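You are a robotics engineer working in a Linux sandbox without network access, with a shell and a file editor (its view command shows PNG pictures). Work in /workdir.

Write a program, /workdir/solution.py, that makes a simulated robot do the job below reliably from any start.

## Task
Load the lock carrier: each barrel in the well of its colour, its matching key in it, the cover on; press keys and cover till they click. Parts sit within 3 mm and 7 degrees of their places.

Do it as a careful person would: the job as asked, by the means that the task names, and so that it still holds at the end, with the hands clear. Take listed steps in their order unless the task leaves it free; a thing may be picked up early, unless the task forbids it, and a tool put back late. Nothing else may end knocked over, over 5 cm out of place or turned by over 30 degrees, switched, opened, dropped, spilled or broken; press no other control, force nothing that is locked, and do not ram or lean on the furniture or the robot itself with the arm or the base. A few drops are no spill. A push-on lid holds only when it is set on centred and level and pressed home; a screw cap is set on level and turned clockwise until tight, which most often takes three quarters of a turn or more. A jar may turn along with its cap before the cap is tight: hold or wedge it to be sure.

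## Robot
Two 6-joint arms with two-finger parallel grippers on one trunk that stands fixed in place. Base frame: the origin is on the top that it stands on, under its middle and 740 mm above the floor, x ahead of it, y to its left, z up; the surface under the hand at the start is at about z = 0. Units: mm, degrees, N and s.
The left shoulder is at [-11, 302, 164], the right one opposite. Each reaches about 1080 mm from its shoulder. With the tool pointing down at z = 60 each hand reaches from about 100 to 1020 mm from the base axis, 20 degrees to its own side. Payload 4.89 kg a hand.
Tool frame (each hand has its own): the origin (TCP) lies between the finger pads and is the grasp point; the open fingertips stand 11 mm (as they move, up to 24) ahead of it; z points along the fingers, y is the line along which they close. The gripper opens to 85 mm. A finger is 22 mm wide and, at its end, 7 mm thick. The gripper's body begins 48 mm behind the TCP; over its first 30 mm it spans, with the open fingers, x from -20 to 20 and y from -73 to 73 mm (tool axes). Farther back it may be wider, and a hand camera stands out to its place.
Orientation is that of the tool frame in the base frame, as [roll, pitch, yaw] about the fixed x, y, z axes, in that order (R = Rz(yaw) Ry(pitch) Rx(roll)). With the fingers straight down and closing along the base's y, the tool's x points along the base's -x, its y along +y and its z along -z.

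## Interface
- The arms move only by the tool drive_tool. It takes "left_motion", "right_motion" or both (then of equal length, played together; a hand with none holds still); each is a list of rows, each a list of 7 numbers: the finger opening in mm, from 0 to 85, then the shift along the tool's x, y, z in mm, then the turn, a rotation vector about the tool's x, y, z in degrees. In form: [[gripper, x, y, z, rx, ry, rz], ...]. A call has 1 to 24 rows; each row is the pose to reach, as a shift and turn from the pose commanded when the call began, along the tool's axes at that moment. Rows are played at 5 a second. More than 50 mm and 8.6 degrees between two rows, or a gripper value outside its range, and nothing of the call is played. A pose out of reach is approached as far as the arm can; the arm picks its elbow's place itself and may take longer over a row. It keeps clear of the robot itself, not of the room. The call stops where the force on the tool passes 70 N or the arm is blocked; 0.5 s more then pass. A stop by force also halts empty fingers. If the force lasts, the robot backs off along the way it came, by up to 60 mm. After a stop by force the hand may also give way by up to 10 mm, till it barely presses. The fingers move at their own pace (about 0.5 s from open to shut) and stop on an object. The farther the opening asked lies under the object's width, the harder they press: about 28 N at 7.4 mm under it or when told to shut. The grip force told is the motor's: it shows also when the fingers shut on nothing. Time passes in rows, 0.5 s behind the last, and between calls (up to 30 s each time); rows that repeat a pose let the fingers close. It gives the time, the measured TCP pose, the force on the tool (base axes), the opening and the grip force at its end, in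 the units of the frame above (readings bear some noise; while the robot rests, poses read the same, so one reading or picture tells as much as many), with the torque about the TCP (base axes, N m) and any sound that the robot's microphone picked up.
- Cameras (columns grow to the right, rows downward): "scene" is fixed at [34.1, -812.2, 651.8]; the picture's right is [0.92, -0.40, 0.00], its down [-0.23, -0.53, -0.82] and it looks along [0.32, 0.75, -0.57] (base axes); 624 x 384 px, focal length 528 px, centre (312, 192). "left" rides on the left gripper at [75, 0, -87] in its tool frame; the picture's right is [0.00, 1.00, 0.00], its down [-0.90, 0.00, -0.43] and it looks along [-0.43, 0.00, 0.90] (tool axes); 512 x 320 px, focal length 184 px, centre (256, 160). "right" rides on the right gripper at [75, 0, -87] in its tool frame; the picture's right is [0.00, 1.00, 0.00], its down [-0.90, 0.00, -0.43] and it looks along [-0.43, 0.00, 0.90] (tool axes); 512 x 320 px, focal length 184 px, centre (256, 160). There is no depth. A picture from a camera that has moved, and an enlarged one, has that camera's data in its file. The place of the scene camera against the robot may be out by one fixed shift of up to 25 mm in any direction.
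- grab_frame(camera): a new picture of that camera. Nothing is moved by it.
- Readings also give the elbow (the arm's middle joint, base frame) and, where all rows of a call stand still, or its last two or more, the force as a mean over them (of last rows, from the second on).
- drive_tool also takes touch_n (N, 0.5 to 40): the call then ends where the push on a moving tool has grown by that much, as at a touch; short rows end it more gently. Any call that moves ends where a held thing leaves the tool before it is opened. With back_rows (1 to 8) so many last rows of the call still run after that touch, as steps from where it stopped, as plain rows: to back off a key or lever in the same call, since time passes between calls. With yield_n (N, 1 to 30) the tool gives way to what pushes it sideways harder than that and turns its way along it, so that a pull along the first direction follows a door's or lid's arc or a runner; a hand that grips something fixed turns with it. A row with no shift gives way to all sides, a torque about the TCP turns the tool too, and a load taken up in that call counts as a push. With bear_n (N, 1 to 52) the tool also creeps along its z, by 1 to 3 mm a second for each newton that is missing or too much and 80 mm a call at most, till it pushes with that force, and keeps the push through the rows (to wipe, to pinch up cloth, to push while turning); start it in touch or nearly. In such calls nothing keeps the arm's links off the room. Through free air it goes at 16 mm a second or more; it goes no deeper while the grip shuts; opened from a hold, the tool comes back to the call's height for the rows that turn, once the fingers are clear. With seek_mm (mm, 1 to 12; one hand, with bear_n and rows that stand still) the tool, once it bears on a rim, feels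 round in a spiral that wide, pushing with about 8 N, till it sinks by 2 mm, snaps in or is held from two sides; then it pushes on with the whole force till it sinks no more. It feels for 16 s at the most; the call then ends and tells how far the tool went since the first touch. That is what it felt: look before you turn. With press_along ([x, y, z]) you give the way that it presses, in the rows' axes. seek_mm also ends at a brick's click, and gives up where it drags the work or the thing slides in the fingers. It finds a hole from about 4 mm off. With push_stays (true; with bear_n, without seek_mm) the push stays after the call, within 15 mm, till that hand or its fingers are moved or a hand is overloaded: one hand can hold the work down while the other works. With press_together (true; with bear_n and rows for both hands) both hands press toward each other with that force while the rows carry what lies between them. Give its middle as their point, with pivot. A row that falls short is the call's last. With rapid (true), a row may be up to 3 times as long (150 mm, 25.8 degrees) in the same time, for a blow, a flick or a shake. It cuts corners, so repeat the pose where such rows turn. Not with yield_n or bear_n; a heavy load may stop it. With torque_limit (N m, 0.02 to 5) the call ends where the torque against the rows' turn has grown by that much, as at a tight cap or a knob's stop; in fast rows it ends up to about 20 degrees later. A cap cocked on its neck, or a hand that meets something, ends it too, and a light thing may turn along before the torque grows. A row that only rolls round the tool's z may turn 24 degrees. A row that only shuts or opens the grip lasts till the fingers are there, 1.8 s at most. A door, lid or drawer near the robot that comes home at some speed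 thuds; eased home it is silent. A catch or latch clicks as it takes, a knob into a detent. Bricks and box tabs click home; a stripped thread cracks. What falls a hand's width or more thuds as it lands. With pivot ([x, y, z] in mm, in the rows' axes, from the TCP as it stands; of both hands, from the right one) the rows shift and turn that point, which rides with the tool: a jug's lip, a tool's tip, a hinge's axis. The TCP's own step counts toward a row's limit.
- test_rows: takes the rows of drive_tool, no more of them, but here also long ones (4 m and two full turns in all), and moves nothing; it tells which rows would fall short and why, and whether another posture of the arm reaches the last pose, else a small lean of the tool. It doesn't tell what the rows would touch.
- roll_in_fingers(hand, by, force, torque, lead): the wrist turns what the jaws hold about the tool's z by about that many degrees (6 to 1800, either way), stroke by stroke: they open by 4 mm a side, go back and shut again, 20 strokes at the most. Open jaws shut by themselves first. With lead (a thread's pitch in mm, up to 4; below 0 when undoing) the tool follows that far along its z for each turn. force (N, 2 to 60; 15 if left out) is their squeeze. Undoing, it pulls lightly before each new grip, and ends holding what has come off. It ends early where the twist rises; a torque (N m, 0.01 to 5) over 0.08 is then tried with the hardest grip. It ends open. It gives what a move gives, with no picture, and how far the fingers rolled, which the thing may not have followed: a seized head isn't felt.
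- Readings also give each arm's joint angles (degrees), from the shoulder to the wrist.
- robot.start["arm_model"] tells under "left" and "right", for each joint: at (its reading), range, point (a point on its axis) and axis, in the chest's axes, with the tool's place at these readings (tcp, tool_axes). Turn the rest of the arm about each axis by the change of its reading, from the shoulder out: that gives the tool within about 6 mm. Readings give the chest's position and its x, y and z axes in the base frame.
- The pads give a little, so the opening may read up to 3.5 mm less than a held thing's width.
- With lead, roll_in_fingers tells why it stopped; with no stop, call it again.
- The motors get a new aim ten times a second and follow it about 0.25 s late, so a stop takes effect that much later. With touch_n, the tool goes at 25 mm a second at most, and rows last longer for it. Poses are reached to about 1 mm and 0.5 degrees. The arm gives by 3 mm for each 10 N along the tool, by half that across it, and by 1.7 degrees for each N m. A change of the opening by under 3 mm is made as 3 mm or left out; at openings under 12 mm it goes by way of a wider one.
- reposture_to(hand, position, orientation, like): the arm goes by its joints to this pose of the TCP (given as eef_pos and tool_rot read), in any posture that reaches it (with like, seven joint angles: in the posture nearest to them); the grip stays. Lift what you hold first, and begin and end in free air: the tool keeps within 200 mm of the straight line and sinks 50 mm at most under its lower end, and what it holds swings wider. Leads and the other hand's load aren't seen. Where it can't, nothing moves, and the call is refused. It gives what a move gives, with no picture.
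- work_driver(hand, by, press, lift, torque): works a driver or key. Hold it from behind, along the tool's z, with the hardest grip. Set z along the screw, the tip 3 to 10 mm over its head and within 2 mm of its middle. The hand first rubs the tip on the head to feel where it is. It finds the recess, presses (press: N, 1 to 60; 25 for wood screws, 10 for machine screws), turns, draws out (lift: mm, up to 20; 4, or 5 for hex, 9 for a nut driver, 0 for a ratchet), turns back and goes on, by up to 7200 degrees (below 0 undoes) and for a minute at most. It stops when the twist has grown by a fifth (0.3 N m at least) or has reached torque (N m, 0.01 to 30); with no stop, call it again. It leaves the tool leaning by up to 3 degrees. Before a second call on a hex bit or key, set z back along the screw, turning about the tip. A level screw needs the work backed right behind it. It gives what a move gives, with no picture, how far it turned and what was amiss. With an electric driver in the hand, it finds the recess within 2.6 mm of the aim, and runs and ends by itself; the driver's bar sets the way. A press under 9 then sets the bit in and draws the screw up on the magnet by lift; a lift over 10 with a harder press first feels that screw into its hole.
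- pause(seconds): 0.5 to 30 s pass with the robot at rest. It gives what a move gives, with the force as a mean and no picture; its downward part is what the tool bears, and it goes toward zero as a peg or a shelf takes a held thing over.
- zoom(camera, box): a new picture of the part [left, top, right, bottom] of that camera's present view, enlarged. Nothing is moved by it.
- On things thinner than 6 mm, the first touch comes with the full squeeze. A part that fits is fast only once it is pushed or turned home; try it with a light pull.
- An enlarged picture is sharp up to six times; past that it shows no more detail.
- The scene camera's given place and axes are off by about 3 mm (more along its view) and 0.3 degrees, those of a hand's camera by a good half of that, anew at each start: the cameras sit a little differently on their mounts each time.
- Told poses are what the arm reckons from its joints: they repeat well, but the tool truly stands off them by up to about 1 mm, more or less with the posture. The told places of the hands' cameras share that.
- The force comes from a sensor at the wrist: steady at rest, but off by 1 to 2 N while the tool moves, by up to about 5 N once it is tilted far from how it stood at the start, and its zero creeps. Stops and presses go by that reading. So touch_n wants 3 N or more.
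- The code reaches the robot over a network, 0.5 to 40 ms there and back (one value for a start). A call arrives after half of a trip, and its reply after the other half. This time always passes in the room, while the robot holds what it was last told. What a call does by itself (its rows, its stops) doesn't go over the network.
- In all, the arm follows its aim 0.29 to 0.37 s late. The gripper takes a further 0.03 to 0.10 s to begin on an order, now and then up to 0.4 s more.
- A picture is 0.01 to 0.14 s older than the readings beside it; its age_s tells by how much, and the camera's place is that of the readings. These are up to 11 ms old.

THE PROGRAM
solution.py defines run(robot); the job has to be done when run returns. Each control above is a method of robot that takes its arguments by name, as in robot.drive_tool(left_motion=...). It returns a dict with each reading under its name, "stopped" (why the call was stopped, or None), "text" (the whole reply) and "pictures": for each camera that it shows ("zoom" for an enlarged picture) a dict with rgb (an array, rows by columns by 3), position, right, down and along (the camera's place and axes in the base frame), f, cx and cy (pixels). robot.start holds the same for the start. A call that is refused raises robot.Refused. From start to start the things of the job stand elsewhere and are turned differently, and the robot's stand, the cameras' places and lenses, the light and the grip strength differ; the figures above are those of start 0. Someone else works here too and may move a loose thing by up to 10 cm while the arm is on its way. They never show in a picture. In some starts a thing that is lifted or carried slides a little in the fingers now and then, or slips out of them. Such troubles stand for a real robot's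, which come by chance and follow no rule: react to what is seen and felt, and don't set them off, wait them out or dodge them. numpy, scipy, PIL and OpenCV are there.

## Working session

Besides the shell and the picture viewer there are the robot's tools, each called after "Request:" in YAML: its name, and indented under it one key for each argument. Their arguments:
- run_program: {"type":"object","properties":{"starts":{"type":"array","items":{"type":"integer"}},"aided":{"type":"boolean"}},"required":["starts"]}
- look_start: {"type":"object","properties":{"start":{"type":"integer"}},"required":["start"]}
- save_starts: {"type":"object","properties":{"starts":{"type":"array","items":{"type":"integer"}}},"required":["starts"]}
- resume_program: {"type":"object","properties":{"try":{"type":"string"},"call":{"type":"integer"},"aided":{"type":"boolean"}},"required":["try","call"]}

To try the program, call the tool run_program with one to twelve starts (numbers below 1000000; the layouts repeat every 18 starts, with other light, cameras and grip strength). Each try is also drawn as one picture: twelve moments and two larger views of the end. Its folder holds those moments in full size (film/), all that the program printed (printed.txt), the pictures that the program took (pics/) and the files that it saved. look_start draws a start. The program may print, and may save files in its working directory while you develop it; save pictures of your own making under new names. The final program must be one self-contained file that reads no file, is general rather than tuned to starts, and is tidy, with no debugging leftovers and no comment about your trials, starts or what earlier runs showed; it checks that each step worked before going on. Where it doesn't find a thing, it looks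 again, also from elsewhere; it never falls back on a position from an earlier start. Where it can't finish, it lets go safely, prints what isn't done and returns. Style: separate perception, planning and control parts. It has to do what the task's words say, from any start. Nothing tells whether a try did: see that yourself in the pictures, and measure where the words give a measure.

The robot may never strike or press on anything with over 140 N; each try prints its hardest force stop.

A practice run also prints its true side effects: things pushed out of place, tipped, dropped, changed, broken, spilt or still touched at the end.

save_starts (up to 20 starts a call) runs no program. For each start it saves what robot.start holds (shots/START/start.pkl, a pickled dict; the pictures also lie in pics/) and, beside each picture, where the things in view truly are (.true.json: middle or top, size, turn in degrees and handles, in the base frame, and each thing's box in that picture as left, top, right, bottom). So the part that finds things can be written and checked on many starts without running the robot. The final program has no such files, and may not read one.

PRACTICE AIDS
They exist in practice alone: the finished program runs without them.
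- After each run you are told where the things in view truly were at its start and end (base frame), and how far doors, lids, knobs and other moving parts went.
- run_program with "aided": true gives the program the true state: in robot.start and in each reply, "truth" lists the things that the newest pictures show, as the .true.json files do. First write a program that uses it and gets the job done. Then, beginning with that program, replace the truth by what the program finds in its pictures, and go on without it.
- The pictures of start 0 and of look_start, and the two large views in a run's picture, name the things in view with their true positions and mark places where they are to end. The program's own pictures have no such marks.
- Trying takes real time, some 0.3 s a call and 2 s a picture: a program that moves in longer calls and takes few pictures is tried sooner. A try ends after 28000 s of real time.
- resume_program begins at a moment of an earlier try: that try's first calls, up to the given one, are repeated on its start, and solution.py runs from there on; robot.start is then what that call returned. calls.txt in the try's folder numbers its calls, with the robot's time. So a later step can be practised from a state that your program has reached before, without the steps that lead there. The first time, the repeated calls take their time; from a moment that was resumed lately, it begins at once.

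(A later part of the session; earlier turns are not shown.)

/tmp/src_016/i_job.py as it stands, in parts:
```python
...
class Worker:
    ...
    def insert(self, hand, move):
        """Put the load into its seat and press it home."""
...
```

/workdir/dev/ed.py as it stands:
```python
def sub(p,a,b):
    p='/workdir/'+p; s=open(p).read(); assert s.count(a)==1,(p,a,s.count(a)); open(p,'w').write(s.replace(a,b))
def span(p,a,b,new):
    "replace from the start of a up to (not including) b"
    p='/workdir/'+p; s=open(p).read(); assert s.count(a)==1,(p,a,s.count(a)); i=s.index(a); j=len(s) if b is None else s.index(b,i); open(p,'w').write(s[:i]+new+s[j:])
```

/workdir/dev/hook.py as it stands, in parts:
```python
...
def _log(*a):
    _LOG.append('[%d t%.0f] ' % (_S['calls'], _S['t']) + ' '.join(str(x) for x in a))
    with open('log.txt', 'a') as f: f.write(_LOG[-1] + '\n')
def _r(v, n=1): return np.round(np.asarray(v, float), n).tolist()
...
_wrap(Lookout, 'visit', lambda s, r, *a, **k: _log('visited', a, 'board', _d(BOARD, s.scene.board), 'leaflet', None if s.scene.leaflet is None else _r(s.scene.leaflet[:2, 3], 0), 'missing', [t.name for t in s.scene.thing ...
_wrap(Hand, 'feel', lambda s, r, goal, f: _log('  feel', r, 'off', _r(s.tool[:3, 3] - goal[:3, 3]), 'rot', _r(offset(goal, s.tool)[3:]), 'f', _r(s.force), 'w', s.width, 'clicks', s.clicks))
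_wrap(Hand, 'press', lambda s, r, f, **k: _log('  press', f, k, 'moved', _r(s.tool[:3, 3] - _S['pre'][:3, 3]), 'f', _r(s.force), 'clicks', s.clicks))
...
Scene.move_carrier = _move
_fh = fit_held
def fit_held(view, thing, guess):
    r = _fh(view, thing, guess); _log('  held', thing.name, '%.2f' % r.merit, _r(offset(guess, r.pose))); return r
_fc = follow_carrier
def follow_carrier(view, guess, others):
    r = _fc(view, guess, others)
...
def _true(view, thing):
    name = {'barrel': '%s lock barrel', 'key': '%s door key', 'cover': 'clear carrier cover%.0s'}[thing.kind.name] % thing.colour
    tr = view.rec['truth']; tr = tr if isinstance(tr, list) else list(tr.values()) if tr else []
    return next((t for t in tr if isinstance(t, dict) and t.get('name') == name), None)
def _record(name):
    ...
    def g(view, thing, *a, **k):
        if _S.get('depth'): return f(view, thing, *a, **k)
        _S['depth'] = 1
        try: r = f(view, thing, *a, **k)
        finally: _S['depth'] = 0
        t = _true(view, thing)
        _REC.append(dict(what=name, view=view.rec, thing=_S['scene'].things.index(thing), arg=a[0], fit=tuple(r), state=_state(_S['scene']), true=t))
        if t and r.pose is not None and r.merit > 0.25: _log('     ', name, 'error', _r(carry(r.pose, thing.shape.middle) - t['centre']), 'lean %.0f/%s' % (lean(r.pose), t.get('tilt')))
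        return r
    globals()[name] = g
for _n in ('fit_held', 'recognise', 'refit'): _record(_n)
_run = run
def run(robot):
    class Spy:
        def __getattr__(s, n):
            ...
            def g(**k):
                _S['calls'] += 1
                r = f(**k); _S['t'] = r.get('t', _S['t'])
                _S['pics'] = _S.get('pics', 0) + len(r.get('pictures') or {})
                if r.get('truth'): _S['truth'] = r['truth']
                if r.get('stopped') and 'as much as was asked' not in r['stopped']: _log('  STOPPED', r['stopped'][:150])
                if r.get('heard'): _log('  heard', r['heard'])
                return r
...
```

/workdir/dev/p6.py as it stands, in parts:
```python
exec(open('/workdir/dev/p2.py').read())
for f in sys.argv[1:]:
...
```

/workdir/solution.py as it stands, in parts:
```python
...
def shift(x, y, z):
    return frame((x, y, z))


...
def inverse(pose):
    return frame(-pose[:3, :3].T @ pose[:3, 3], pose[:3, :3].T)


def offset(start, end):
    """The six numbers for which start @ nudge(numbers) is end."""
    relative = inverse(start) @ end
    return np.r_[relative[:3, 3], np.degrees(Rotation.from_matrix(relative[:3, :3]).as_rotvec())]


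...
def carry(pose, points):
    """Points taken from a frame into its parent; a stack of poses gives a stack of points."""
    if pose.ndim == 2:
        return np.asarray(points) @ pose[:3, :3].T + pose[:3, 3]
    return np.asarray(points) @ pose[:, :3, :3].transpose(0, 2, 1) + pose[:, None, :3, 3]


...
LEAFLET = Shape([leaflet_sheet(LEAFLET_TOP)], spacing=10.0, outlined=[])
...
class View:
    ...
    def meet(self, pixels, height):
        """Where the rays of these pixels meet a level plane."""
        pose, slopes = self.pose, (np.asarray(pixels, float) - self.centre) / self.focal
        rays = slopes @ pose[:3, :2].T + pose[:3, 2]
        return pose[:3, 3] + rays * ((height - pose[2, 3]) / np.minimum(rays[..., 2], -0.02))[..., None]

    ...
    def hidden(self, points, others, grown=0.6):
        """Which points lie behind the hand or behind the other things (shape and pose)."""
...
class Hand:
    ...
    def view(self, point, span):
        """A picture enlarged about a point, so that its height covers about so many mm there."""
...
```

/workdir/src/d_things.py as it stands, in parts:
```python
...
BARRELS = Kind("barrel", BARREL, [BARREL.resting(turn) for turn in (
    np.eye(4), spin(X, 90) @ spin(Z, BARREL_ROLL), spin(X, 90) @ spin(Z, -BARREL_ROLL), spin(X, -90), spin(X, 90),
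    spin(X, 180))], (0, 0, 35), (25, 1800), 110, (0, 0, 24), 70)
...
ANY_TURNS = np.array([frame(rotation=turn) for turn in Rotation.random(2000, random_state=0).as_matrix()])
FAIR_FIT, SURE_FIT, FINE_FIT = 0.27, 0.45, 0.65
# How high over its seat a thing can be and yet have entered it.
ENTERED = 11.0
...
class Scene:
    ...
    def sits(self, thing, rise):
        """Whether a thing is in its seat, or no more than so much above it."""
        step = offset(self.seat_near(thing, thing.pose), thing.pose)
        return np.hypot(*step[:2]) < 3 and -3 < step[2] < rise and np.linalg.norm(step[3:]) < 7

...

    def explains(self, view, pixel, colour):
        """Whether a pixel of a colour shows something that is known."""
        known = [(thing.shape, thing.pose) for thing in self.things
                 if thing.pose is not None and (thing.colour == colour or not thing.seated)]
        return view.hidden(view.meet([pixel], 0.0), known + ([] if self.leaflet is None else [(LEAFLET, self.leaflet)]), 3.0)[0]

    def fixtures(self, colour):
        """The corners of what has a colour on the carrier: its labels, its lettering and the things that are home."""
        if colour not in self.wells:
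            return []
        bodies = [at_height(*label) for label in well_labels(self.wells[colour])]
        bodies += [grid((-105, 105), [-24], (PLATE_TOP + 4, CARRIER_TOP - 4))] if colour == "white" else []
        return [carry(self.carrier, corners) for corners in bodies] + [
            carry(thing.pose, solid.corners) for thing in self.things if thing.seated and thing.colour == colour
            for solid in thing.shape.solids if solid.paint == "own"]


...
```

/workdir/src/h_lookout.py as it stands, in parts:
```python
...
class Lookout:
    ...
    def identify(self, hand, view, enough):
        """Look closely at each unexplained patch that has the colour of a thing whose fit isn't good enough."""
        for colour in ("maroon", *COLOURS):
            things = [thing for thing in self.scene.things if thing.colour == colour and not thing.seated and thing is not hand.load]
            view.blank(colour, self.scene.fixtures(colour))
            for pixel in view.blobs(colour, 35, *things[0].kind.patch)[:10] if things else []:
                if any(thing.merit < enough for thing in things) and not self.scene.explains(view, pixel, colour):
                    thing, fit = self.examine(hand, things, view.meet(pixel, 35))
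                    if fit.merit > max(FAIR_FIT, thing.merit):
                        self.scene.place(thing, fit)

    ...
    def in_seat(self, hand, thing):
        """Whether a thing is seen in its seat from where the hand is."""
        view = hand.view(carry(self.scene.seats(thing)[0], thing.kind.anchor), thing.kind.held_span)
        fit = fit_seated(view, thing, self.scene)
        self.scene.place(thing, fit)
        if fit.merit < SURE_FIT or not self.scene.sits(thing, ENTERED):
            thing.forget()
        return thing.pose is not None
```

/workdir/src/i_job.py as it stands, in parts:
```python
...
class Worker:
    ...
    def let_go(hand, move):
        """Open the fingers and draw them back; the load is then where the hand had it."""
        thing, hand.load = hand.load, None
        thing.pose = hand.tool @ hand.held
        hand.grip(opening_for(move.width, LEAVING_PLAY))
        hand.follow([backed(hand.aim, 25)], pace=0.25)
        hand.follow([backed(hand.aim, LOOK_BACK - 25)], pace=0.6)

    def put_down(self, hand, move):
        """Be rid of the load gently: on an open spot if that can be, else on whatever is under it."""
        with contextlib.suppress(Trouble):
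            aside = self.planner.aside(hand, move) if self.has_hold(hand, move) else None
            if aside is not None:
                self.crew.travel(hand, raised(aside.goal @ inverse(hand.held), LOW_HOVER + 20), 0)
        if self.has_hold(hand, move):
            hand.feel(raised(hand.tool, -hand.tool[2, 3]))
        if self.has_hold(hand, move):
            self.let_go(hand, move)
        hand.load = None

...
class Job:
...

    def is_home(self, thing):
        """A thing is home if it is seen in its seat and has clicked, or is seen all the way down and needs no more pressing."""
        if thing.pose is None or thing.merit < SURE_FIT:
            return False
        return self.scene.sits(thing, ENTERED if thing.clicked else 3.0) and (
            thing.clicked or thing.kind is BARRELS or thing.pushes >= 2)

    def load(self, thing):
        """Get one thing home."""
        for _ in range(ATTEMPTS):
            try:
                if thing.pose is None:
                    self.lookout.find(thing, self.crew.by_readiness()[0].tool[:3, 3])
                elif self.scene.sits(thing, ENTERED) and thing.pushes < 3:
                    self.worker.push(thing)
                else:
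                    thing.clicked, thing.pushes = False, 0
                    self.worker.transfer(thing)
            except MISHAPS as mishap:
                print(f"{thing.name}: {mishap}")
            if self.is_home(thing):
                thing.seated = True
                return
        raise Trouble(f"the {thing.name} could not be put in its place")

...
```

```bash
cd /workdir; python - <<'E'
import sys; sys.path.insert(0,'/workdir/dev')
from ed import *
sub('src/d_things.py','FAIR_FIT, SURE_FIT, FINE_FIT = 0.27, 0.45, 0.65','FAIR_FIT, SURE_FIT, SEATED_FIT, FINE_FIT = 0.27, 0.45, 0.55, 0.65')
span('src/d_things.py','    def explains(self','    def fixtures','''    def explains(self, view, pixel, colour, enough):
        """Whether a pixel of a colour shows something that is known well enough."""
        known = [(thing.shape, thing.pose) for thing in self.things if thing.pose is not None
                 and (thing.seated or thing.merit >= enough if thing.colour == colour else not thing.seated)]
        return view.hidden(view.meet([pixel], 0.0), known + ([] if self.leaflet is None else [(LEAFLET, self.leaflet)]), 3.0)[0]

''')
sub('src/h_lookout.py','self.scene.explains(view, pixel, colour)','self.scene.explains(view, pixel, colour, enough)')
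sub('src/h_lookout.py','if fit.merit < SURE_FIT or not self.scene.sits','if fit.merit < (FAIR_FIT if thing.clicked else SEATED_FIT) or not self.scene.sits')
sub('src/i_job.py','''        """Open the fingers and draw them back; the load is then where the hand had it."""
        thing, hand.load = hand.load, None
        thing.pose = hand.tool @ hand.held
''','''        """Open the fingers and draw them back. What was to go home has yet to be seen there."""
        thing, hand.load = hand.load, None
        thing.pose = None if move.home else hand.tool @ hand.held
''')
sub('src/i_job.py','''LOW_HOVER + 20), 0)
''','''LOW_HOVER + 20), 0)
                move = aside
''')
span('src/i_job.py','    def is_home(self','    def load(self','''    def is_home(self, thing):
        """Whether a thing is seen in its seat and has clicked, or is seen all the way down and needs no more pressing."""
        if thing.pose is None:
            return False
        return self.scene.sits(thing, ENTERED) if thing.clicked else (
            self.scene.sits(thing, 3.0) and (thing.kind is BARRELS or thing.pushes >= 2))

''')
h=open('dev/hook.py').read()
a=h.index('_fh = fit_held'); b=h.index('_fc = follow_carrier')
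h=h[:a]+'''_fh = fit_held
def fit_held(view, thing, held):
    r = _fh(view, thing, held); pv = shift(0, 0, 15)
    _log('  held', thing.name, '%.2f' % r[0].merit, 'SLID' if r[1] else '', _r(offset(pv, inverse(view.tool) @ r[0].pose @ inverse(held) @ pv))); return r
'''+h[b:]
h=h.replace("lambda s, r, goal, f: _log('  feel'","lambda s, r, goal: _log('  feel'")
h=h.replace("'f', _r(s.force)","'f', _S['force'][s.side]")
h=h.replace("                if r.get('truth')","                if 'left_force' in r: _S['force'] = {k: r.get(k + '_force') for k in ('left', 'right')}\n                if r.get('truth')")
h=h.replace("        t = _true(view, thing)\n","        t = _true(view, thing); out = r; r = r[0] if name == 'fit_held' else r\n").replace("arg=a[0], fit","arg=None if name == 'fit_seated' else a[0], fit")
h=h.replace("""t.get('tilt')))
        return r
""","""t.get('tilt')))
        return out
""").replace("('fit_held', 'recognise', 'refit')","('fit_held', 'recognise', 'fit_seated')")
h=h.replace("if t and r.pose is not None and r.merit > 0.25:","if t and r.pose is not None and r.merit > 0.25 and (name != 'recognise' or np.abs(carry(r.pose, thing.shape.middle) - t['centre']).max() < 60):")
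h=h.replace("_run = run\n","""_print = print
def print(*a):
    import sys
    e = sys.exc_info()[1]
    if e is not None and not isinstance(e, Trouble): _log('EXCEPTION', _tb.format_exc())
    _print(*a)
_run = run
""")
open('dev/hook.py','w').write(h)
E
sh dev/build.sh hook; export OMP_NUM_THREADS=1; ls runs/*/scene.pkl; python dev/p6.py runs/016_start10/scene.pkl runs/015_start0/scene.pkl; python -m pyflakes solution.py 2>&1 | head
```

```text
2153 solution.py
runs/014_start0/scene.pkl
runs/014_start2/scene.pkl
runs/015_start0/scene.pkl
runs/015_start2/scene.pkl
runs/016_start10/scene.pkl
runs/016_start3/scene.pkl
runs/016_start10/scene.pkl l c2.5 w17 H t0 | l c6.2 w33 H t0 | l c5.4 w33 H t0 | l c5.7 w33 H t0 | l c5.8 w33 H t0 | l c5.9 w33 H t0 | l c3.9 w22 H t0 | l c6.1 w22 H t15 | r c13.0 w22 H t45 | l c3.9 w22 H t0 | r c7.5 w22 H t15 | r c5.9 w22 H t0 | l c1.6 w14 H t0
runs/015_start0/scene.pkl l c3.5 w17 H t0 | l c6.0 w33 H t0 | l c5.5 w33 H t0 | l c5.4 w33 H t0 | l c5.6 w33 H t0 | l c6.3 w33 H t0 | l c3.6 w22 H t0 | r c5.8 w22 H t0 | r c8.7 w22 H t30 | l c3.6 w22 H t0 | r c7.2 w22 H t15 | l c4.1 w22 H t0 | l c10.0 w70 [420, 360, 0] t45 (7s) > l c1.6 w14 H t0
python3.13: No module named pyflakes
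```

Request:
run_program:
  starts: [0,1,4,10,11,5]
  aided: true

```text
start 0: the program ran to its end; ended at 597 s after 385 calls; force stops 0; side effects: none; picture: runs/017_start0/film.png
truly, at the start (base frame, mm): lock carrier middle [277.0, -73.0, 17.0], turned 134.0 degrees; red lock barrel middle [220.0, 118.0, 30.0], turned 54.0 degrees; blue lock barrel middle [216.0, 170.0, 30.0], turned 55.0 degrees; green lock barrel middle [350.0, 87.0, 30.0], turned -159.0 degrees; yellow lock barrel middle [255.0, 223.0, 30.0], turned -153.0 degrees; purple lock barrel middle [272.0, 154.0, 30.0], turned -153.0 degrees; white lock barrel middle [435.0, 149.0, 30.0], turned 45.0 degrees; red door key middle [308.0, -250.0, 32.0], turned -77.0 degrees; blue door key middle [253.0, -263.0, 32.0], turned -77.0 degrees; green door key middle [209.0, -318.0, 32.0], turned -77.0 degrees; yellow door key middle [318.0, -293.0, 32.0], turned -77.0 degrees; purple door key middle [199.0, -275.0, 32.0], turned -77.0 degrees; white door key middle [263.0, -306.0, 32.0], turned -77.0 degrees; clear carrier cover middle [422.0, 253.0, 37.0], turned 15.0 degrees; lock carrier leaflet middle [606.0, -113.0, 133.0], turned -89.0 degrees; barrel board middle [330.0, 173.0, 5.0], turned -91.0 degrees
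truly, at the end (base frame, mm): lock carrier middle [277.0, -73.0, 17.0], turned 134.0 degrees; red lock barrel middle [340.0, -138.0, 37.0], turned 135.0 degrees; blue lock barrel middle [315.0, -111.0, 37.0], turned 133.0 degrees; green lock barrel middle [290.0, -85.0, 37.0], turned 133.0 degrees; yellow lock barrel middle [264.0, -59.0, 37.0], turned 135.0 degrees; purple lock barrel middle [239.0, -34.0, 37.0], turned 134.0 degrees; white lock barrel middle [214.0, -8.0, 37.0], turned 133.0 degrees; red door key middle [334.0, -143.0, 59.0], turned -46.0 degrees; blue door key middle [309.0, -117.0, 59.0], turned -46.0 degrees; green door key middle [284.0, -91.0, 59.0], turned -46.0 degrees; yellow door key middle [259.0, -65.0, 59.0], turned -45.0 degrees; purple door key middle [233.0, -39.0, 59.0], turned -46.0 degrees; white door key middle [208.0, -14.0, 59.0], turned -46.0 degrees; clear carrier cover middle [277.0, -73.0, 63.0], turned 135.0 degrees; lock carrier leaflet middle [606.0, -113.0, 133.0], turned -89.0 degrees; key board middle [258.0, -284.0, 15.0], turned -77.0 degrees
truly, parts that move: eyelet press lever turns from 0 (shut) to 72 (open) degrees: -0 at the start, -0 to -0 on the way, -0 at the end
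The carrier is loaded.
calls 385 cpu 164

start 1: the program ran to its end; ended at 755 s after 453 calls; force stops 0; side effects: none; picture: runs/017_start1/film.png
truly, at the start (base frame, mm): lock carrier middle [171.0, -115.0, 17.0], turned 1.0 degrees; red lock barrel middle [290.0, 44.0, 21.0], turned 33.0 degrees; blue lock barrel middle [138.0, 185.0, 30.0], turned -91.0 degrees; green lock barrel middle [193.0, 192.0, 30.0], turned -64.0 degrees; yellow lock barrel middle [347.0, 51.0, 21.0], turned -63.0 degrees; purple lock barrel middle [308.0, 159.0, 30.0], turned -81.0 degrees; white lock barrel middle [362.0, 147.0, 30.0], turned 15.0 degrees; red door key middle [275.0, -229.0, 32.0], turned -71.0 degrees; blue door key middle [222.0, -247.0, 32.0], turned -71.0 degrees; yellow door key middle [289.0, -270.0, 32.0], turned -71.0 degrees; purple door key middle [169.0, -265.0, 32.0], turned -71.0 degrees; white door key middle [236.0, -288.0, 32.0], turned -71.0 degrees; clear carrier cover middle [318.0, 297.0, 37.0], turned 27.0 degrees; heavy stapler lever middle [761.0, 150.0, 370.0], turned to -0.0 degrees (shut 0.0, open 72.0); staple strip middle [780.0, 150.0, 240.0], turned 90.0 degrees; comb binder lever middle [770.0, -580.0, 382.0], turned to -0.0 degrees (shut 0.0, open 72.0)
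truly, at the end (base frame, mm): lock carrier middle [171.0, -115.0, 17.0], turned 1.0 degrees; red lock barrel middle [80.0, -117.0, 37.0], turned 1.0 degrees; blue lock barrel middle [116.0, -117.0, 37.0], turned 1.0 degrees; green lock barrel middle [152.0, -115.0, 37.0], turned 1.0 degrees; yellow lock barrel middle [188.0, -115.0, 37.0], turned 2.0 degrees; purple lock barrel middle [224.0, -114.0, 37.0], turned 1.0 degrees; white lock barrel middle [260.0, -113.0, 37.0], turned 1.0 degrees; red door key middle [80.0, -109.0, 59.0], turned 0.0 degrees; blue door key middle [116.0, -109.0, 59.0], turned 1.0 degrees; green door key middle [152.0, -107.0, 59.0], turned 1.0 degrees; yellow door key middle [188.0, -107.0, 59.0], turned 1.0 degrees; purple door key middle [224.0, -106.0, 59.0], turned 1.0 degrees; white door key middle [260.0, -105.0, 59.0], turned 1.0 degrees; clear carrier cover middle [171.0, -115.0, 63.0], turned -179.0 degrees; comb binder lever middle [770.0, -580.0, 382.0], turned to -0.0 degrees (shut 0.0, open 72.0); lock carrier leaflet middle [541.0, -177.0, 133.0], turned -83.0 degrees
truly, parts that move: heavy stapler lever turns from 0 (shut) to 72 (open) degrees: -0 at the start, -0 to -0 on the way, -0 at the end; comb binder lever turns from 0 (shut) to 72 (open) degrees: -0 at the start, -0 to -0 on the way, -0 at the end; comb binder closing lever turns from 0 (shut) to 60 (open) degrees: -0 at the start, -0 to -0 on the way, -0 at the end
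red key: the left arm finds no way
cover: the right arm finds no way
cover: the right arm finds no way
The carrier is loaded.
calls 453 cpu 204

start 4: the program ran to its end; ended at 721 s after 416 calls; force stops 0; side effects: none; picture: runs/017_start4/film.png
truly, at the start (base frame, mm): lock carrier middle [335.0, -123.0, 17.0], turned 40.0 degrees; red lock barrel middle [340.0, 27.0, 21.0], turned -140.0 degrees; blue lock barrel middle [205.0, 167.0, 30.0], turned 146.0 degrees; green lock barrel middle [189.0, 55.0, 30.0], turned -142.0 degrees; yellow lock barrel middle [439.0, 51.0, 7.0], turned -11.0 degrees; purple lock barrel middle [236.0, 37.0, 30.0], turned 174.0 degrees; white lock barrel middle [390.0, 136.0, 30.0], turned -78.0 degrees; red door key middle [383.0, -321.0, 32.0], turned -89.0 degrees; blue door key middle [327.0, -322.0, 32.0], turned -89.0 degrees; green door key middle [271.0, -367.0, 32.0], turned -89.0 degrees; yellow door key middle [383.0, -365.0, 32.0], turned -89.0 degrees; purple door key middle [271.0, -323.0, 32.0], turned -89.0 degrees; white door key middle [327.0, -366.0, 32.0], turned -89.0 degrees; clear carrier cover middle [364.0, 227.0, 37.0], turned -3.0 degrees; lock carrier leaflet middle [600.0, -137.0, 133.0], turned -94.0 degrees; comb binder lever middle [820.0, -630.0, 382.0], turned to -0.0 degrees (shut 0.0, open 72.0)
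truly, at the end (base frame, mm): lock carrier middle [335.0, -123.0, 17.0], turned 40.0 degrees; red lock barrel middle [267.0, -182.0, 37.0], turned 41.0 degrees; blue lock barrel middle [294.0, -159.0, 37.0], turned 40.0 degrees; green lock barrel middle [322.0, -135.0, 37.0], turned 42.0 degrees; yellow lock barrel middle [349.0, -112.0, 37.0], turned 41.0 degrees; purple lock barrel middle [376.0, -89.0, 37.0], turned 39.0 degrees; white lock barrel middle [404.0, -65.0, 37.0], turned 42.0 degrees; red door key middle [261.0, -176.0, 59.0], turned -140.0 degrees; blue door key middle [289.0, -152.0, 59.0], turned -140.0 degrees; green door key middle [316.0, -129.0, 59.0], turned -140.0 degrees; yellow door key middle [344.0, -106.0, 59.0], turned -140.0 degrees; purple door key middle [371.0, -82.0, 59.0], turned -139.0 degrees; white door key middle [399.0, -59.0, 59.0], turned -140.0 degrees; clear carrier cover middle [335.0, -123.0, 63.0], turned -140.0 degrees; eyelet press lever middle [811.0, 540.0, 370.0], turned to -0.0 degrees (shut 0.0, open 72.0); seal press lever middle [815.0, 320.0, 335.0], turned to -0.0 degrees (shut 0.0, open 72.0)
truly, parts that move: comb binder lever turns from 0 (shut) to 72 (open) degrees: -0 at the start, -0 to -0 on the way, -0 at the end; heavy stapler lever turns from 0 (shut) to 72 (open) degrees: -0 at the start, -0 to -0 on the way, -0 at the end; seal press lever turns from 0 (shut) to 72 (open) degrees: -0 at the start, -0 to -0 on the way, -0 at the end; eyelet press lever turns from 0 (shut) to 72 (open) degrees: -0 at the start, -0 to -0 on the way, -0 at the end
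white key: it is no longer where it was
The carrier is loaded.
calls 416 cpu 240

start 10: the program ran to its end; ended at 625 s after 381 calls; force stops 0; side effects: none; picture: runs/017_start10/film.png
truly, at the start (base frame, mm): lock carrier middle [281.0, -145.0, 17.0], turned -159.0 degrees; red lock barrel middle [355.0, 80.0, 30.0], turned -94.0 degrees; blue lock barrel middle [404.0, -16.0, 21.0], turned 60.0 degrees; green lock barrel middle [256.0, 68.0, 30.0], turned 175.0 degrees; yellow lock barrel middle [426.0, 106.0, 30.0], turned 144.0 degrees; purple lock barrel middle [381.0, 160.0, 30.0], turned -43.0 degrees; white lock barrel middle [193.0, 106.0, 30.0], turned -55.0 degrees; red door key middle [308.0, -297.0, 32.0], turned -84.0 degrees; blue door key middle [253.0, -303.0, 32.0], turned -84.0 degrees; green door key middle [202.0, -353.0, 32.0], turned -84.0 degrees; yellow door key middle [313.0, -341.0, 32.0], turned -84.0 degrees; purple door key middle [197.0, -309.0, 32.0], turned -84.0 degrees; white door key middle [257.0, -347.0, 32.0], turned -84.0 degrees; clear carrier cover middle [277.0, 208.0, 56.0], turned 20.0 degrees; lock carrier leaflet middle [588.0, -63.0, 133.0], turned -90.0 degrees; barrel board middle [297.0, 153.0, 5.0], turned -70.0 degrees
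truly, at the end (base frame, mm): lock carrier middle [281.0, -145.0, 17.0], turned -159.0 degrees; red lock barrel middle [365.0, -112.0, 37.0], turned -158.0 degrees; blue lock barrel middle [332.0, -124.0, 37.0], turned -158.0 degrees; green lock barrel middle [298.0, -137.0, 37.0], turned -159.0 degrees; yellow lock barrel middle [265.0, -151.0, 37.0], turned -158.0 degrees; white lock barrel middle [198.0, -177.0, 37.0], turned -158.0 degrees; red door key middle [368.0, -120.0, 59.0], turned -159.0 degrees; blue door key middle [335.0, -132.0, 59.0], turned 21.0 degrees; green door key middle [301.0, -145.0, 59.0], turned -158.0 degrees; yellow door key middle [268.0, -158.0, 59.0], turned 21.0 degrees; purple door key middle [234.0, -171.0, 59.0], turned -159.0 degrees; white door key middle [201.0, -184.0, 59.0], turned 21.0 degrees; clear carrier cover middle [281.0, -145.0, 63.0], turned 22.0 degrees; comb binder lever middle [820.0, -630.0, 382.0], turned to -0.0 degrees (shut 0.0, open 72.0); key board middle [255.0, -325.0, 15.0], turned -84.0 degrees; comb binder closing lever middle [920.0, -441.0, 259.0], turned to -0.0 degrees (shut 0.0, open 60.0)
truly, parts that move: comb binder lever turns from 0 (shut) to 72 (open) degrees: -0 at the start, -0 to -0 on the way, -0 at the end; comb binder closing lever turns from 0 (shut) to 60 (open) degrees: -0 at the start, -0 to -0 on the way, -0 at the end
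white key: no hand can take it where it is
The carrier is loaded.
calls 381 cpu 208

start 11: the program ran to its end; ended at 748 s after 483 calls; force stops 0; side effects: none; picture: runs/017_start11/film.png
truly, at the start (base frame, mm): lock carrier middle [272.0, -95.0, 17.0], turned -29.0 degrees; red lock barrel middle [198.0, 158.0, 30.0], turned -159.0 degrees; blue lock barrel middle [282.0, 37.0, 21.0], turned -118.0 degrees; green lock barrel middle [154.0, 172.0, 30.0], turned -81.0 degrees; yellow lock barrel middle [363.0, 42.0, 21.0], turned -85.0 degrees; purple lock barrel middle [185.0, 110.0, 30.0], turned -98.0 degrees; white lock barrel middle [369.0, 206.0, 30.0], turned -38.0 degrees; red door key middle [321.0, -263.0, 32.0], turned -79.0 degrees; blue door key middle [266.0, -273.0, 32.0], turned -79.0 degrees; green door key middle [219.0, -327.0, 32.0], turned -79.0 degrees; yellow door key middle [329.0, -306.0, 32.0], turned -79.0 degrees; purple door key middle [211.0, -284.0, 32.0], turned -79.0 degrees; white door key middle [274.0, -316.0, 32.0], turned -79.0 degrees; clear carrier cover middle [168.0, 276.0, 37.0], turned -176.0 degrees; heavy stapler lever middle [761.0, 150.0, 370.0], turned to -0.0 degrees (shut 0.0, open 72.0); staple strip middle [780.0, 150.0, 240.0], turned 90.0 degrees
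truly, at the end (base frame, mm): lock carrier middle [272.0, -95.0, 17.0], turned -29.0 degrees; red lock barrel middle [193.0, -52.0, 37.0], turned -30.0 degrees; blue lock barrel middle [225.0, -69.0, 37.0], turned -30.0 degrees; green lock barrel middle [256.0, -86.0, 37.0], turned -29.0 degrees; yellow lock barrel middle [288.0, -103.0, 37.0], turned -28.0 degrees; purple lock barrel middle [320.0, -121.0, 37.0], turned -28.0 degrees; white lock barrel middle [351.0, -138.0, 37.0], turned -29.0 degrees; red door key middle [197.0, -45.0, 59.0], turned -28.0 degrees; blue door key middle [229.0, -62.0, 59.0], turned -29.0 degrees; green door key middle [260.0, -79.0, 59.0], turned -29.0 degrees; yellow door key middle [292.0, -96.0, 59.0], turned -29.0 degrees; purple door key middle [324.0, -114.0, 59.0], turned -29.0 degrees; white door key middle [355.0, -131.0, 59.0], turned -29.0 degrees; clear carrier cover middle [168.0, 276.0, 37.0], turned -176.0 degrees; comb binder middle [889.0, -580.0, 201.0], turned 90.0 degrees; key board middle [271.0, -295.0, 15.0], turned -79.0 degrees
truly, parts that move: heavy stapler lever turns from 0 (shut) to 72 (open) degrees: -0 at the start, -0 to -0 on the way, -0 at the end; comb binder closing lever turns from 0 (shut) to 60 (open) degrees: -0 at the start, -0 to -0 on the way, -0 at the end; seal press lever turns from 0 (shut) to 72 (open) degrees: -0 at the start, -0 to -0 on the way, -0 at the end
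cover: no hand can take it where it is
cover: no hand can take it where it is
cover: no hand can take it where it is
cover: no hand can take it where it is
cover: no hand can take it where it is
cover: no hand can take it where it is
cover: no hand can take it where it is
Giving up: the cover could not be put in its place
Not done: cover
calls 483 cpu 265

start 5: the program ran to its end; ended at 931 s after 465 calls; force stops 0; side effects: none; picture: runs/017_start5/film.png
truly, at the start (base frame, mm): lock carrier middle [276.0, 36.0, 17.0], turned -164.0 degrees; red lock barrel middle [322.0, 222.0, 30.0], turned 136.0 degrees; blue lock barrel middle [265.0, 114.0, 7.0], turned 11.0 degrees; yellow lock barrel middle [229.0, 225.0, 30.0], turned 58.0 degrees; white lock barrel middle [380.0, 211.0, 30.0], turned 158.0 degrees; red door key middle [308.0, -235.0, 32.0], turned -88.0 degrees; blue door key middle [252.0, -237.0, 32.0], turned -88.0 degrees; green door key middle [198.0, -283.0, 32.0], turned -88.0 degrees; yellow door key middle [310.0, -279.0, 32.0], turned -88.0 degrees; purple door key middle [196.0, -239.0, 32.0], turned -88.0 degrees; white door key middle [254.0, -281.0, 32.0], turned -88.0 degrees; clear carrier cover middle [382.0, 311.0, 37.0], turned 169.0 degrees; heavy stapler lever middle [761.0, 200.0, 370.0], turned to -0.0 degrees (shut 0.0, open 72.0); lock carrier leaflet middle [557.0, -33.0, 133.0], turned -92.0 degrees; staple strip middle [790.0, 99.0, 148.0], turned 90.0 degrees; comb binder lever middle [769.0, -530.0, 382.0], turned to -0.0 degrees (shut 0.0, open 72.0)
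truly, at the end (base frame, mm): lock carrier middle [276.0, 36.0, 17.0], turned -164.0 degrees; red lock barrel middle [362.0, 60.0, 37.0], turned -164.0 degrees; blue lock barrel middle [327.0, 51.0, 37.0], turned -165.0 degrees; green lock barrel middle [293.0, 41.0, 37.0], turned -165.0 degrees; yellow lock barrel middle [258.0, 31.0, 37.0], turned -165.0 degrees; purple lock barrel middle [223.0, 21.0, 37.0], turned -165.0 degrees; white lock barrel middle [189.0, 11.0, 37.0], turned -164.0 degrees; red door key middle [365.0, 52.0, 59.0], turned 15.0 degrees; blue door key middle [330.0, 43.0, 59.0], turned 15.0 degrees; green door key middle [295.0, 33.0, 59.0], turned 15.0 degrees; yellow door key middle [260.0, 24.0, 59.0], turned 15.0 degrees; purple door key middle [226.0, 14.0, 59.0], turned 16.0 degrees; white door key middle [191.0, 4.0, 59.0], turned 16.0 degrees; clear carrier cover middle [276.0, 36.0, 63.0], turned 16.0 degrees; comb binder middle [889.0, -530.0, 201.0], turned 90.0 degrees; key board middle [252.0, -259.0, 15.0], turned -88.0 degrees
truly, parts that move: heavy stapler lever turns from 0 (shut) to 72 (open) degrees: -0 at the start, -0 to -0 on the way, -0 at the end; comb binder lever turns from 0 (shut) to 72 (open) degrees: -0 at the start, -0 to -0 on the way, -0 at the end; comb binder closing lever turns from 0 (shut) to 60 (open) degrees: -0 at the start, -0 to -0 on the way, -0 at the end
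cover: the left arm stopped in row 6 (left hand): the held thing left the tool; the commanded pose is now the measured one
The carrier is loaded.
calls 465 cpu 359
```

```bash
cd /workdir; ls -la --time-style=full-iso runs/017_start*/log.txt | cut -c30-; for s in 0 1 4 10 11 5; do echo "== $s"; grep -E "TROUBLE|SLID|EXCEPTION|GONE|failed|heard (thud|pop)|left the tool" runs/017_start$s/log.txt | cut -c1-150 | head -20; echo "seeks: $(grep -c seek_mm runs/017_start$s/log.txt) weak: $(grep -c weak runs/017_start$s/log.txt)"; done
```

```text
0 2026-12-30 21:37:09.329142962 +0000 runs/017_start0/log.txt
7 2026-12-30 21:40:00.814151741 +0000 runs/017_start1/log.txt
0 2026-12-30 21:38:41.208477342 +0000 runs/017_start10/log.txt
6 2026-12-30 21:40:59.622318075 +0000 runs/017_start11/log.txt
7 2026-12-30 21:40:34.953749946 +0000 runs/017_start4/log.txt
6 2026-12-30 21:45:03.381706456 +0000 runs/017_start5/log.txt
== 0
[82 t152]   held blue barrel 0.73 SLID [0.4, -0.4, 2.8, 0.1, 0.8, -0.1]
[107 t186]   held green barrel 0.76 SLID [-0.3, -0.4, 3.4, 0.0, 1.0, 0.1]
seeks: 0 weak: 1
== 1
[17 t25] TROUBLE the left arm finds no way
[18 t25] TROUBLE the left arm finds no way
[19 t25] TROUBLE the left arm finds no way
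[90 t174]   held blue barrel 0.81 SLID [-0.7, 0.1, 2.5, -0.0, 1.5, -0.4]
[198 t335] TROUBLE the left arm finds no way
[207 t348]   GONE red key [281.0, 0.0, 0.0]
[392 t640] TROUBLE the right arm finds no way
[392 t640] TROUBLE the right arm finds no way
[397 t656] TROUBLE the right arm finds no way
[397 t656] TROUBLE the right arm finds no way
[397 t656] TROUBLE the right arm finds no way
[397 t656] TROUBLE the right arm finds no way
[397 t656] TROUBLE the right arm finds no way
[397 t656] TROUBLE the right arm finds no way
[397 t656] TROUBLE the right arm finds no way
[397 t656] TROUBLE the right arm finds no way
[397 t656] TROUBLE the right arm finds no way
[397 t656] TROUBLE the right arm finds no way
[397 t656] TROUBLE the right arm finds no way
[397 t656] TROUBLE the right arm finds no way
seeks: 0 weak: 2
== 4
[88 t166]   held blue barrel 0.64 SLID [-0.7, -0.3, 1.1, 0.0, 1.9, -0.3]
[91 t168]   held blue barrel 0.67 SLID [-0.6, -0.3, 1.0, -0.0, 1.9, -0.3]
[251 t470]   held blue key 0.78 SLID [-0.1, -0.1, 2.6, -0.2, 0.6, 0.2]
[335 t578] TROUBLE it is no longer where it was
seeks: 5 weak: 7
== 10
[324 t506] TROUBLE no hand can take it where it is
[344 t569]   held white key 0.51 SLID [0.3, -0.1, 4.7, 0.0, 4.1, 0.2]
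[347 t571]   held white key 0.56 SLID [0.8, -0.1, 4.0, 0.0, 3.8, 0.1]
seeks: 1 weak: 5
== 11
[277 t428]   held yellow key 0.78 SLID [-0.2, 0.7, 1.2, -0.4, -0.4, -0.9]
[334 t508] TROUBLE no hand can take it where it is
[375 t566] TROUBLE no hand can take it where it is
[394 t600] TROUBLE no hand can take it where it is
[400 t612] TROUBLE no hand can take it where it is
[428 t651] TROUBLE no hand can take it where it is
[447 t685] TROUBLE no hand can take it where it is
[453 t698] TROUBLE no hand can take it where it is
[481 t739] TROUBLE the cover could not be put in its place
seeks: 0 weak: 13
== 5
[250 t569]   held white barrel 0.73 SLID [0.3, -0.5, 1.9, 0.1, -0.0, 0.3]
[318 t678]   held green key 0.81 SLID [-1.2, 0.2, 4.9, -0.2, 0.6, -0.3]
[341 t712]   held yellow key 0.73 SLID [-0.2, 0.4, 3.1, -0.2, 2.5, 0.1]
[368 t751]   held purple key 0.84 SLID [-0.1, 0.2, 2.4, -0.1, 1.7, -0.0]
[411 t826]   STOPPED stopped in row 6 (left hand): the held thing left the tool; the commanded pose is now the measured one
[411 t826] TROUBLE the left arm stopped in row 6 (left hand): the held thing left the tool; the commanded pose is now the measured one
seeks: 2 weak: 2
```

View /workdir/runs/017_start5/film.png

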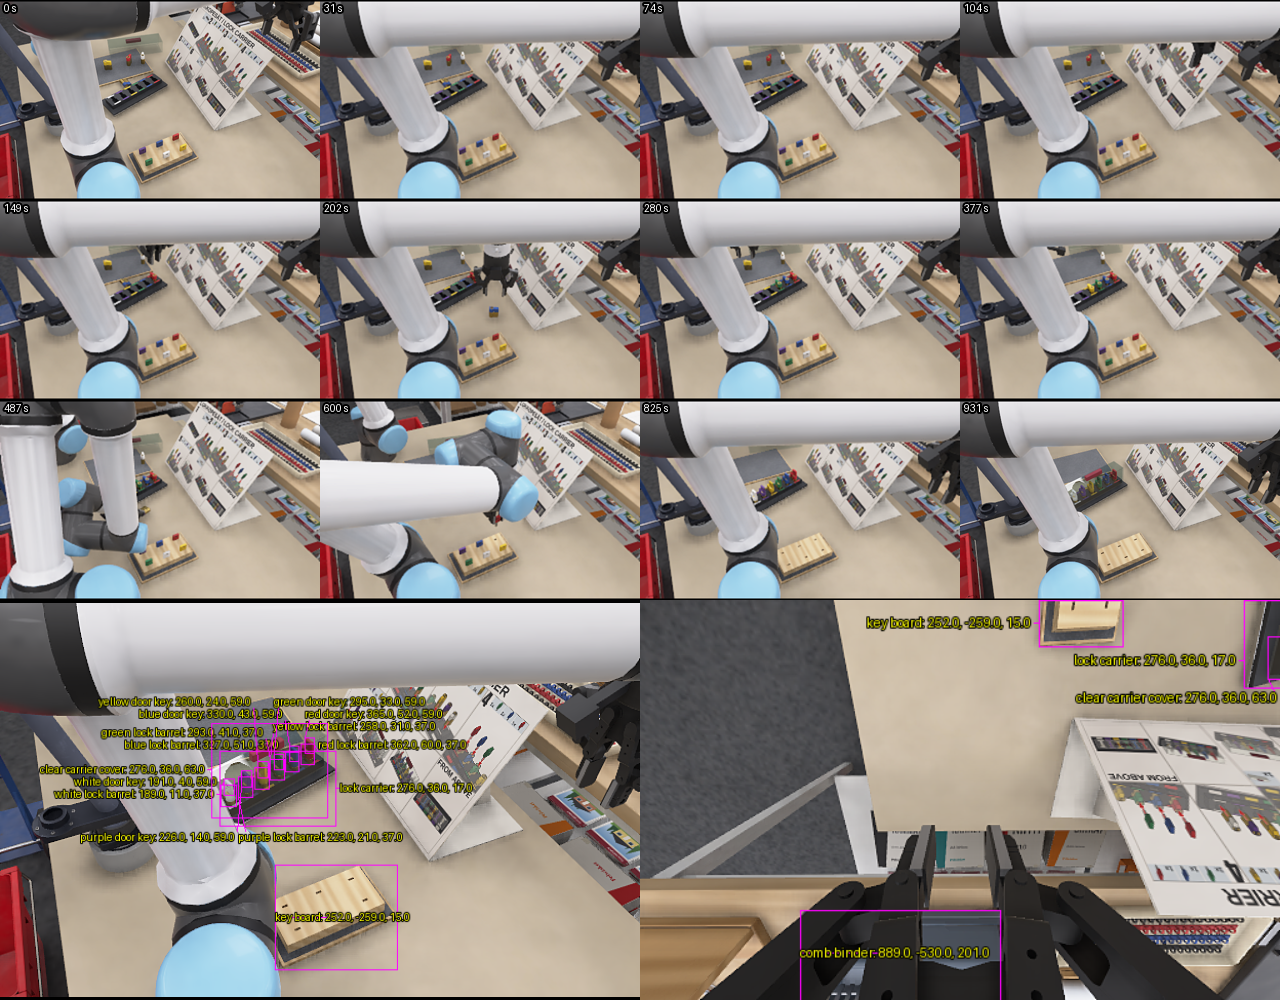

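```bash
cd /workdir; show(){ awk -F'[][ ]' -v a=$2 -v b=$3 '$2>=a && $2<=b' runs/$1/log.txt | cut -c1-165; echo; }; show 017_start5 400 430; show 017_start4 330 350; show 017_start10 318 350
```

```text
[406 t813]       recognise error [-0.0, -0.1, -0.0] lean 90/90
[406 t813]   place cover 0.64 [382.0, 310.9, 37.0] yaw 170 lean 90 seat -
[406 t813] plan cover left cost 10.1 w 70 home True tilt-in-thing 15 goal [276.0, 36.0, 16.0] tool lean 15 cpu 0.1
[408 t821]   feel False off [-0.0, -0.3, -0.2] rot [-0.1, -0.1, -0.0] f [-0.5, 1.9, 3.5] w 84.8 clicks 0
[409 t823]   grip 0 w 70.0 moved [-0.1, -0.1, -0.0] f [-0.6, 1.6, 4.0]
[411 t826]   STOPPED stopped in row 6 (left hand): the held thing left the tool; the commanded pose is now the measured one
[411 t826] TROUBLE the left arm stopped in row 6 (left hand): the held thing left the tool; the commanded pose is now the measured one
[416 t831]       recognise error [-0.3, 0.2, -0.0] lean 90/90
[416 t831]   place cover 0.79 [417.7, 482.2, 28.0] yaw -11 lean 90 seat -
[417 t831] visited (np.float64(390.7), np.float64(358.9), 0) board [270.2, 232.6, 4.5] yaw 90 lean 0 leaflet [462.0, -31.0] missing []
[417 t831] plan cover left cost 10.9 w 70 home False tilt-in-thing 45 goal [390.0, 390.0, 0.0] tool lean 45 cpu 10.4
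[421 t847]       recognise error [0.3, 0.3, 0.0] lean 90/90
[421 t847]   place cover 0.80 [418.3, 482.3, 28.0] yaw -10 lean 90 seat -
[421 t847] plan cover left cost 8.9 w 70 home False tilt-in-thing 45 goal [390.0, 390.0, 0.0] tool lean 45 cpu 10.3
[423 t862]   feel False off [0.4, 0.2, -0.4] rot [0.1, -0.1, 0.0] f [-1.5, -1.0, -3.3] w 85.2 clicks 0
[424 t864]   grip 0 w 70.0 moved [0.2, -0.1, 0.1] f [-1.3, -1.6, -3.2]
[429 t872]   held cover 0.44  [0.3, 0.3, 0.4, 0.0, 0.2, -0.0]
[429 t872]       fit_held error [-0.3, -0.6, -0.1] lean 0/0
[429 t872]   onward left cost 2.4 w 70 home False tilt-in-thing 45 goal [390.0, 390.0, 0.0] tool lean 45

[331 t574]       fit_seated error [1.1, -0.2, 2.5] lean 0/0
[331 t574]   place purple key 0.84 [372.1, -82.2, 61.5] yaw 41 lean 0 seat [0.6, -0.3, 2.5, 0.0, 0.3, 0.2]
[331 t574] plan white key left cost 4.2 w 22 home True tilt-in-thing 0 goal [399.0, -59.0, 57.0] tool lean 0 cpu 0.9
[335 t578]       recognise error [-0.1, 0.4, 18.9] lean 155/0
[335 t578]   weak white key 0.27 [328.0, -367.0, 44.0]
[335 t578] TROUBLE it is no longer where it was
[341 t589]   weak white key 0.25 [324.0, -369.0, 35.0]
[343 t589]       recognise error [-0.3, 0.3, 0.0] lean 0/0
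[343 t589]   place white key 0.51 [327.7, -365.7, 32.0] yaw 91 lean 0 seat -
[343 t589] visited (np.float64(328.00612508913053), np.float64(-367.5401978625858), 0) board [279.3, 133.8, 4.5] yaw 102 lean 0 leaflet [503.0, -134.0] missing []
[343 t589] plan white key left cost 4.0 w 22 home True tilt-in-thing 0 goal [399.0, -59.0, 57.0] tool lean 0 cpu 0.9
[347 t600]       recognise error [-0.3, -0.3, 0.0] lean 0/0
[347 t600]   place white key 0.71 [327.7, -366.3, 32.0] yaw 91 lean 0 seat -
[347 t600] plan white key left cost 2.0 w 22 home True tilt-in-thing 0 goal [399.0, -59.0, 57.0] tool lean 0 cpu 1.4
[349 t606]   feel False off [0.3, -0.0, -0.4] rot [-0.1, -0.1, -0.2] f [0.1, -0.2, -0.3] w 36.3 clicks 5
[350 t608]   grip 0 w 22.1 moved [0.2, -0.1, -0.1] f [0.3, -0.6, -0.2]

[319 t499]       fit_seated error [0.7, -0.3, 1.0] lean 0/0
[319 t499]   place purple key 0.88 [234.7, -171.3, 60.0] yaw -159 lean 0 seat [-0.4, 0.1, 1.0, -0.1, -0.5, 0.0]
[319 t499] plan white key right cost 3.7 w 22 home True tilt-in-thing 0 goal [201.0, -184.0, 57.0] tool lean 0 cpu 0.7
[324 t506]       recognise error [0.3, 0.8, 18.9] lean 155/0
[324 t506]   weak white key 0.27 [256.0, -347.0, 44.0]
[324 t506]   place white key 0.27 [257.3, -346.2, 50.9] yaw 96 lean 155 seat -
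[324 t506] plan white key None cpu 47.4
[324 t506] TROUBLE no hand can take it where it is
[329 t540]   weak white key 0.01 [97.0, -202.0, 35.0]
[330 t540]       recognise error [0.3, 0.4, -0.0] lean 0/0
[330 t540]   place white key 0.72 [257.3, -346.6, 32.0] yaw -84 lean 0 seat -
[331 t540] visited (np.float64(255.2950865610437), np.float64(-346.27898518976554), 0) board [295.4, 153.1, 4.5] yaw 110 lean 0 leaflet [491.0, -67.0] missing []
[331 t540] plan white key right cost 4.0 w 22 home True tilt-in-thing 0 goal [201.0, -184.0, 57.0] tool lean 0 cpu 0.7
[335 t549]       recognise error [1.2, -3.6, 0.0] lean 0/0
[335 t549]   weak white key 0.27 [257.0, -347.0, 44.0]
[335 t549]   place white key 0.27 [258.2, -350.6, 32.0] yaw 96 lean 0 seat -
[335 t549] plan white key right cost 1.9 w 22 home True tilt-in-thing 0 goal [201.0, -184.0, 57.0] tool lean 0 cpu 0.6
[337 t558]   feel False off [0.0, -0.3, 4.4] rot [0.2, -0.1, -0.0] f [1.0, 0.0, 0.8] w 36.5 clicks 4
[338 t560]   grip 0 w 22.1 moved [0.0, 0.1, 0.0] f [0.7, 0.1, 0.6]
[344 t569]   held white key 0.51 SLID [0.3, -0.1, 4.7, 0.0, 4.1, 0.2]
[344 t569]       fit_held error [2.2, 1.0, -4.3] lean 4/0
[345 t569]   onward right cost 0.1 w 22 home True tilt-in-thing 4 goal [201.0, -185.0, 57.0] tool lean 4
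[347 t571]   held white key 0.56 SLID [0.8, -0.1, 4.0, 0.0, 3.8, 0.1]
[347 t571]       fit_held error [2.0, 0.2, -2.9] lean 1/4
[348 t571]   onward right cost 0.1 w 22 home True tilt-in-thing 4 goal [201.0, -185.0, 57.0] tool lean 4
[350 t576]   feel True off [-0.2, 0.2, 8.3] rot [0.1, 0.0, 0.1] f [0.4, -0.5, -0.2] w 22.1 clicks 4
```

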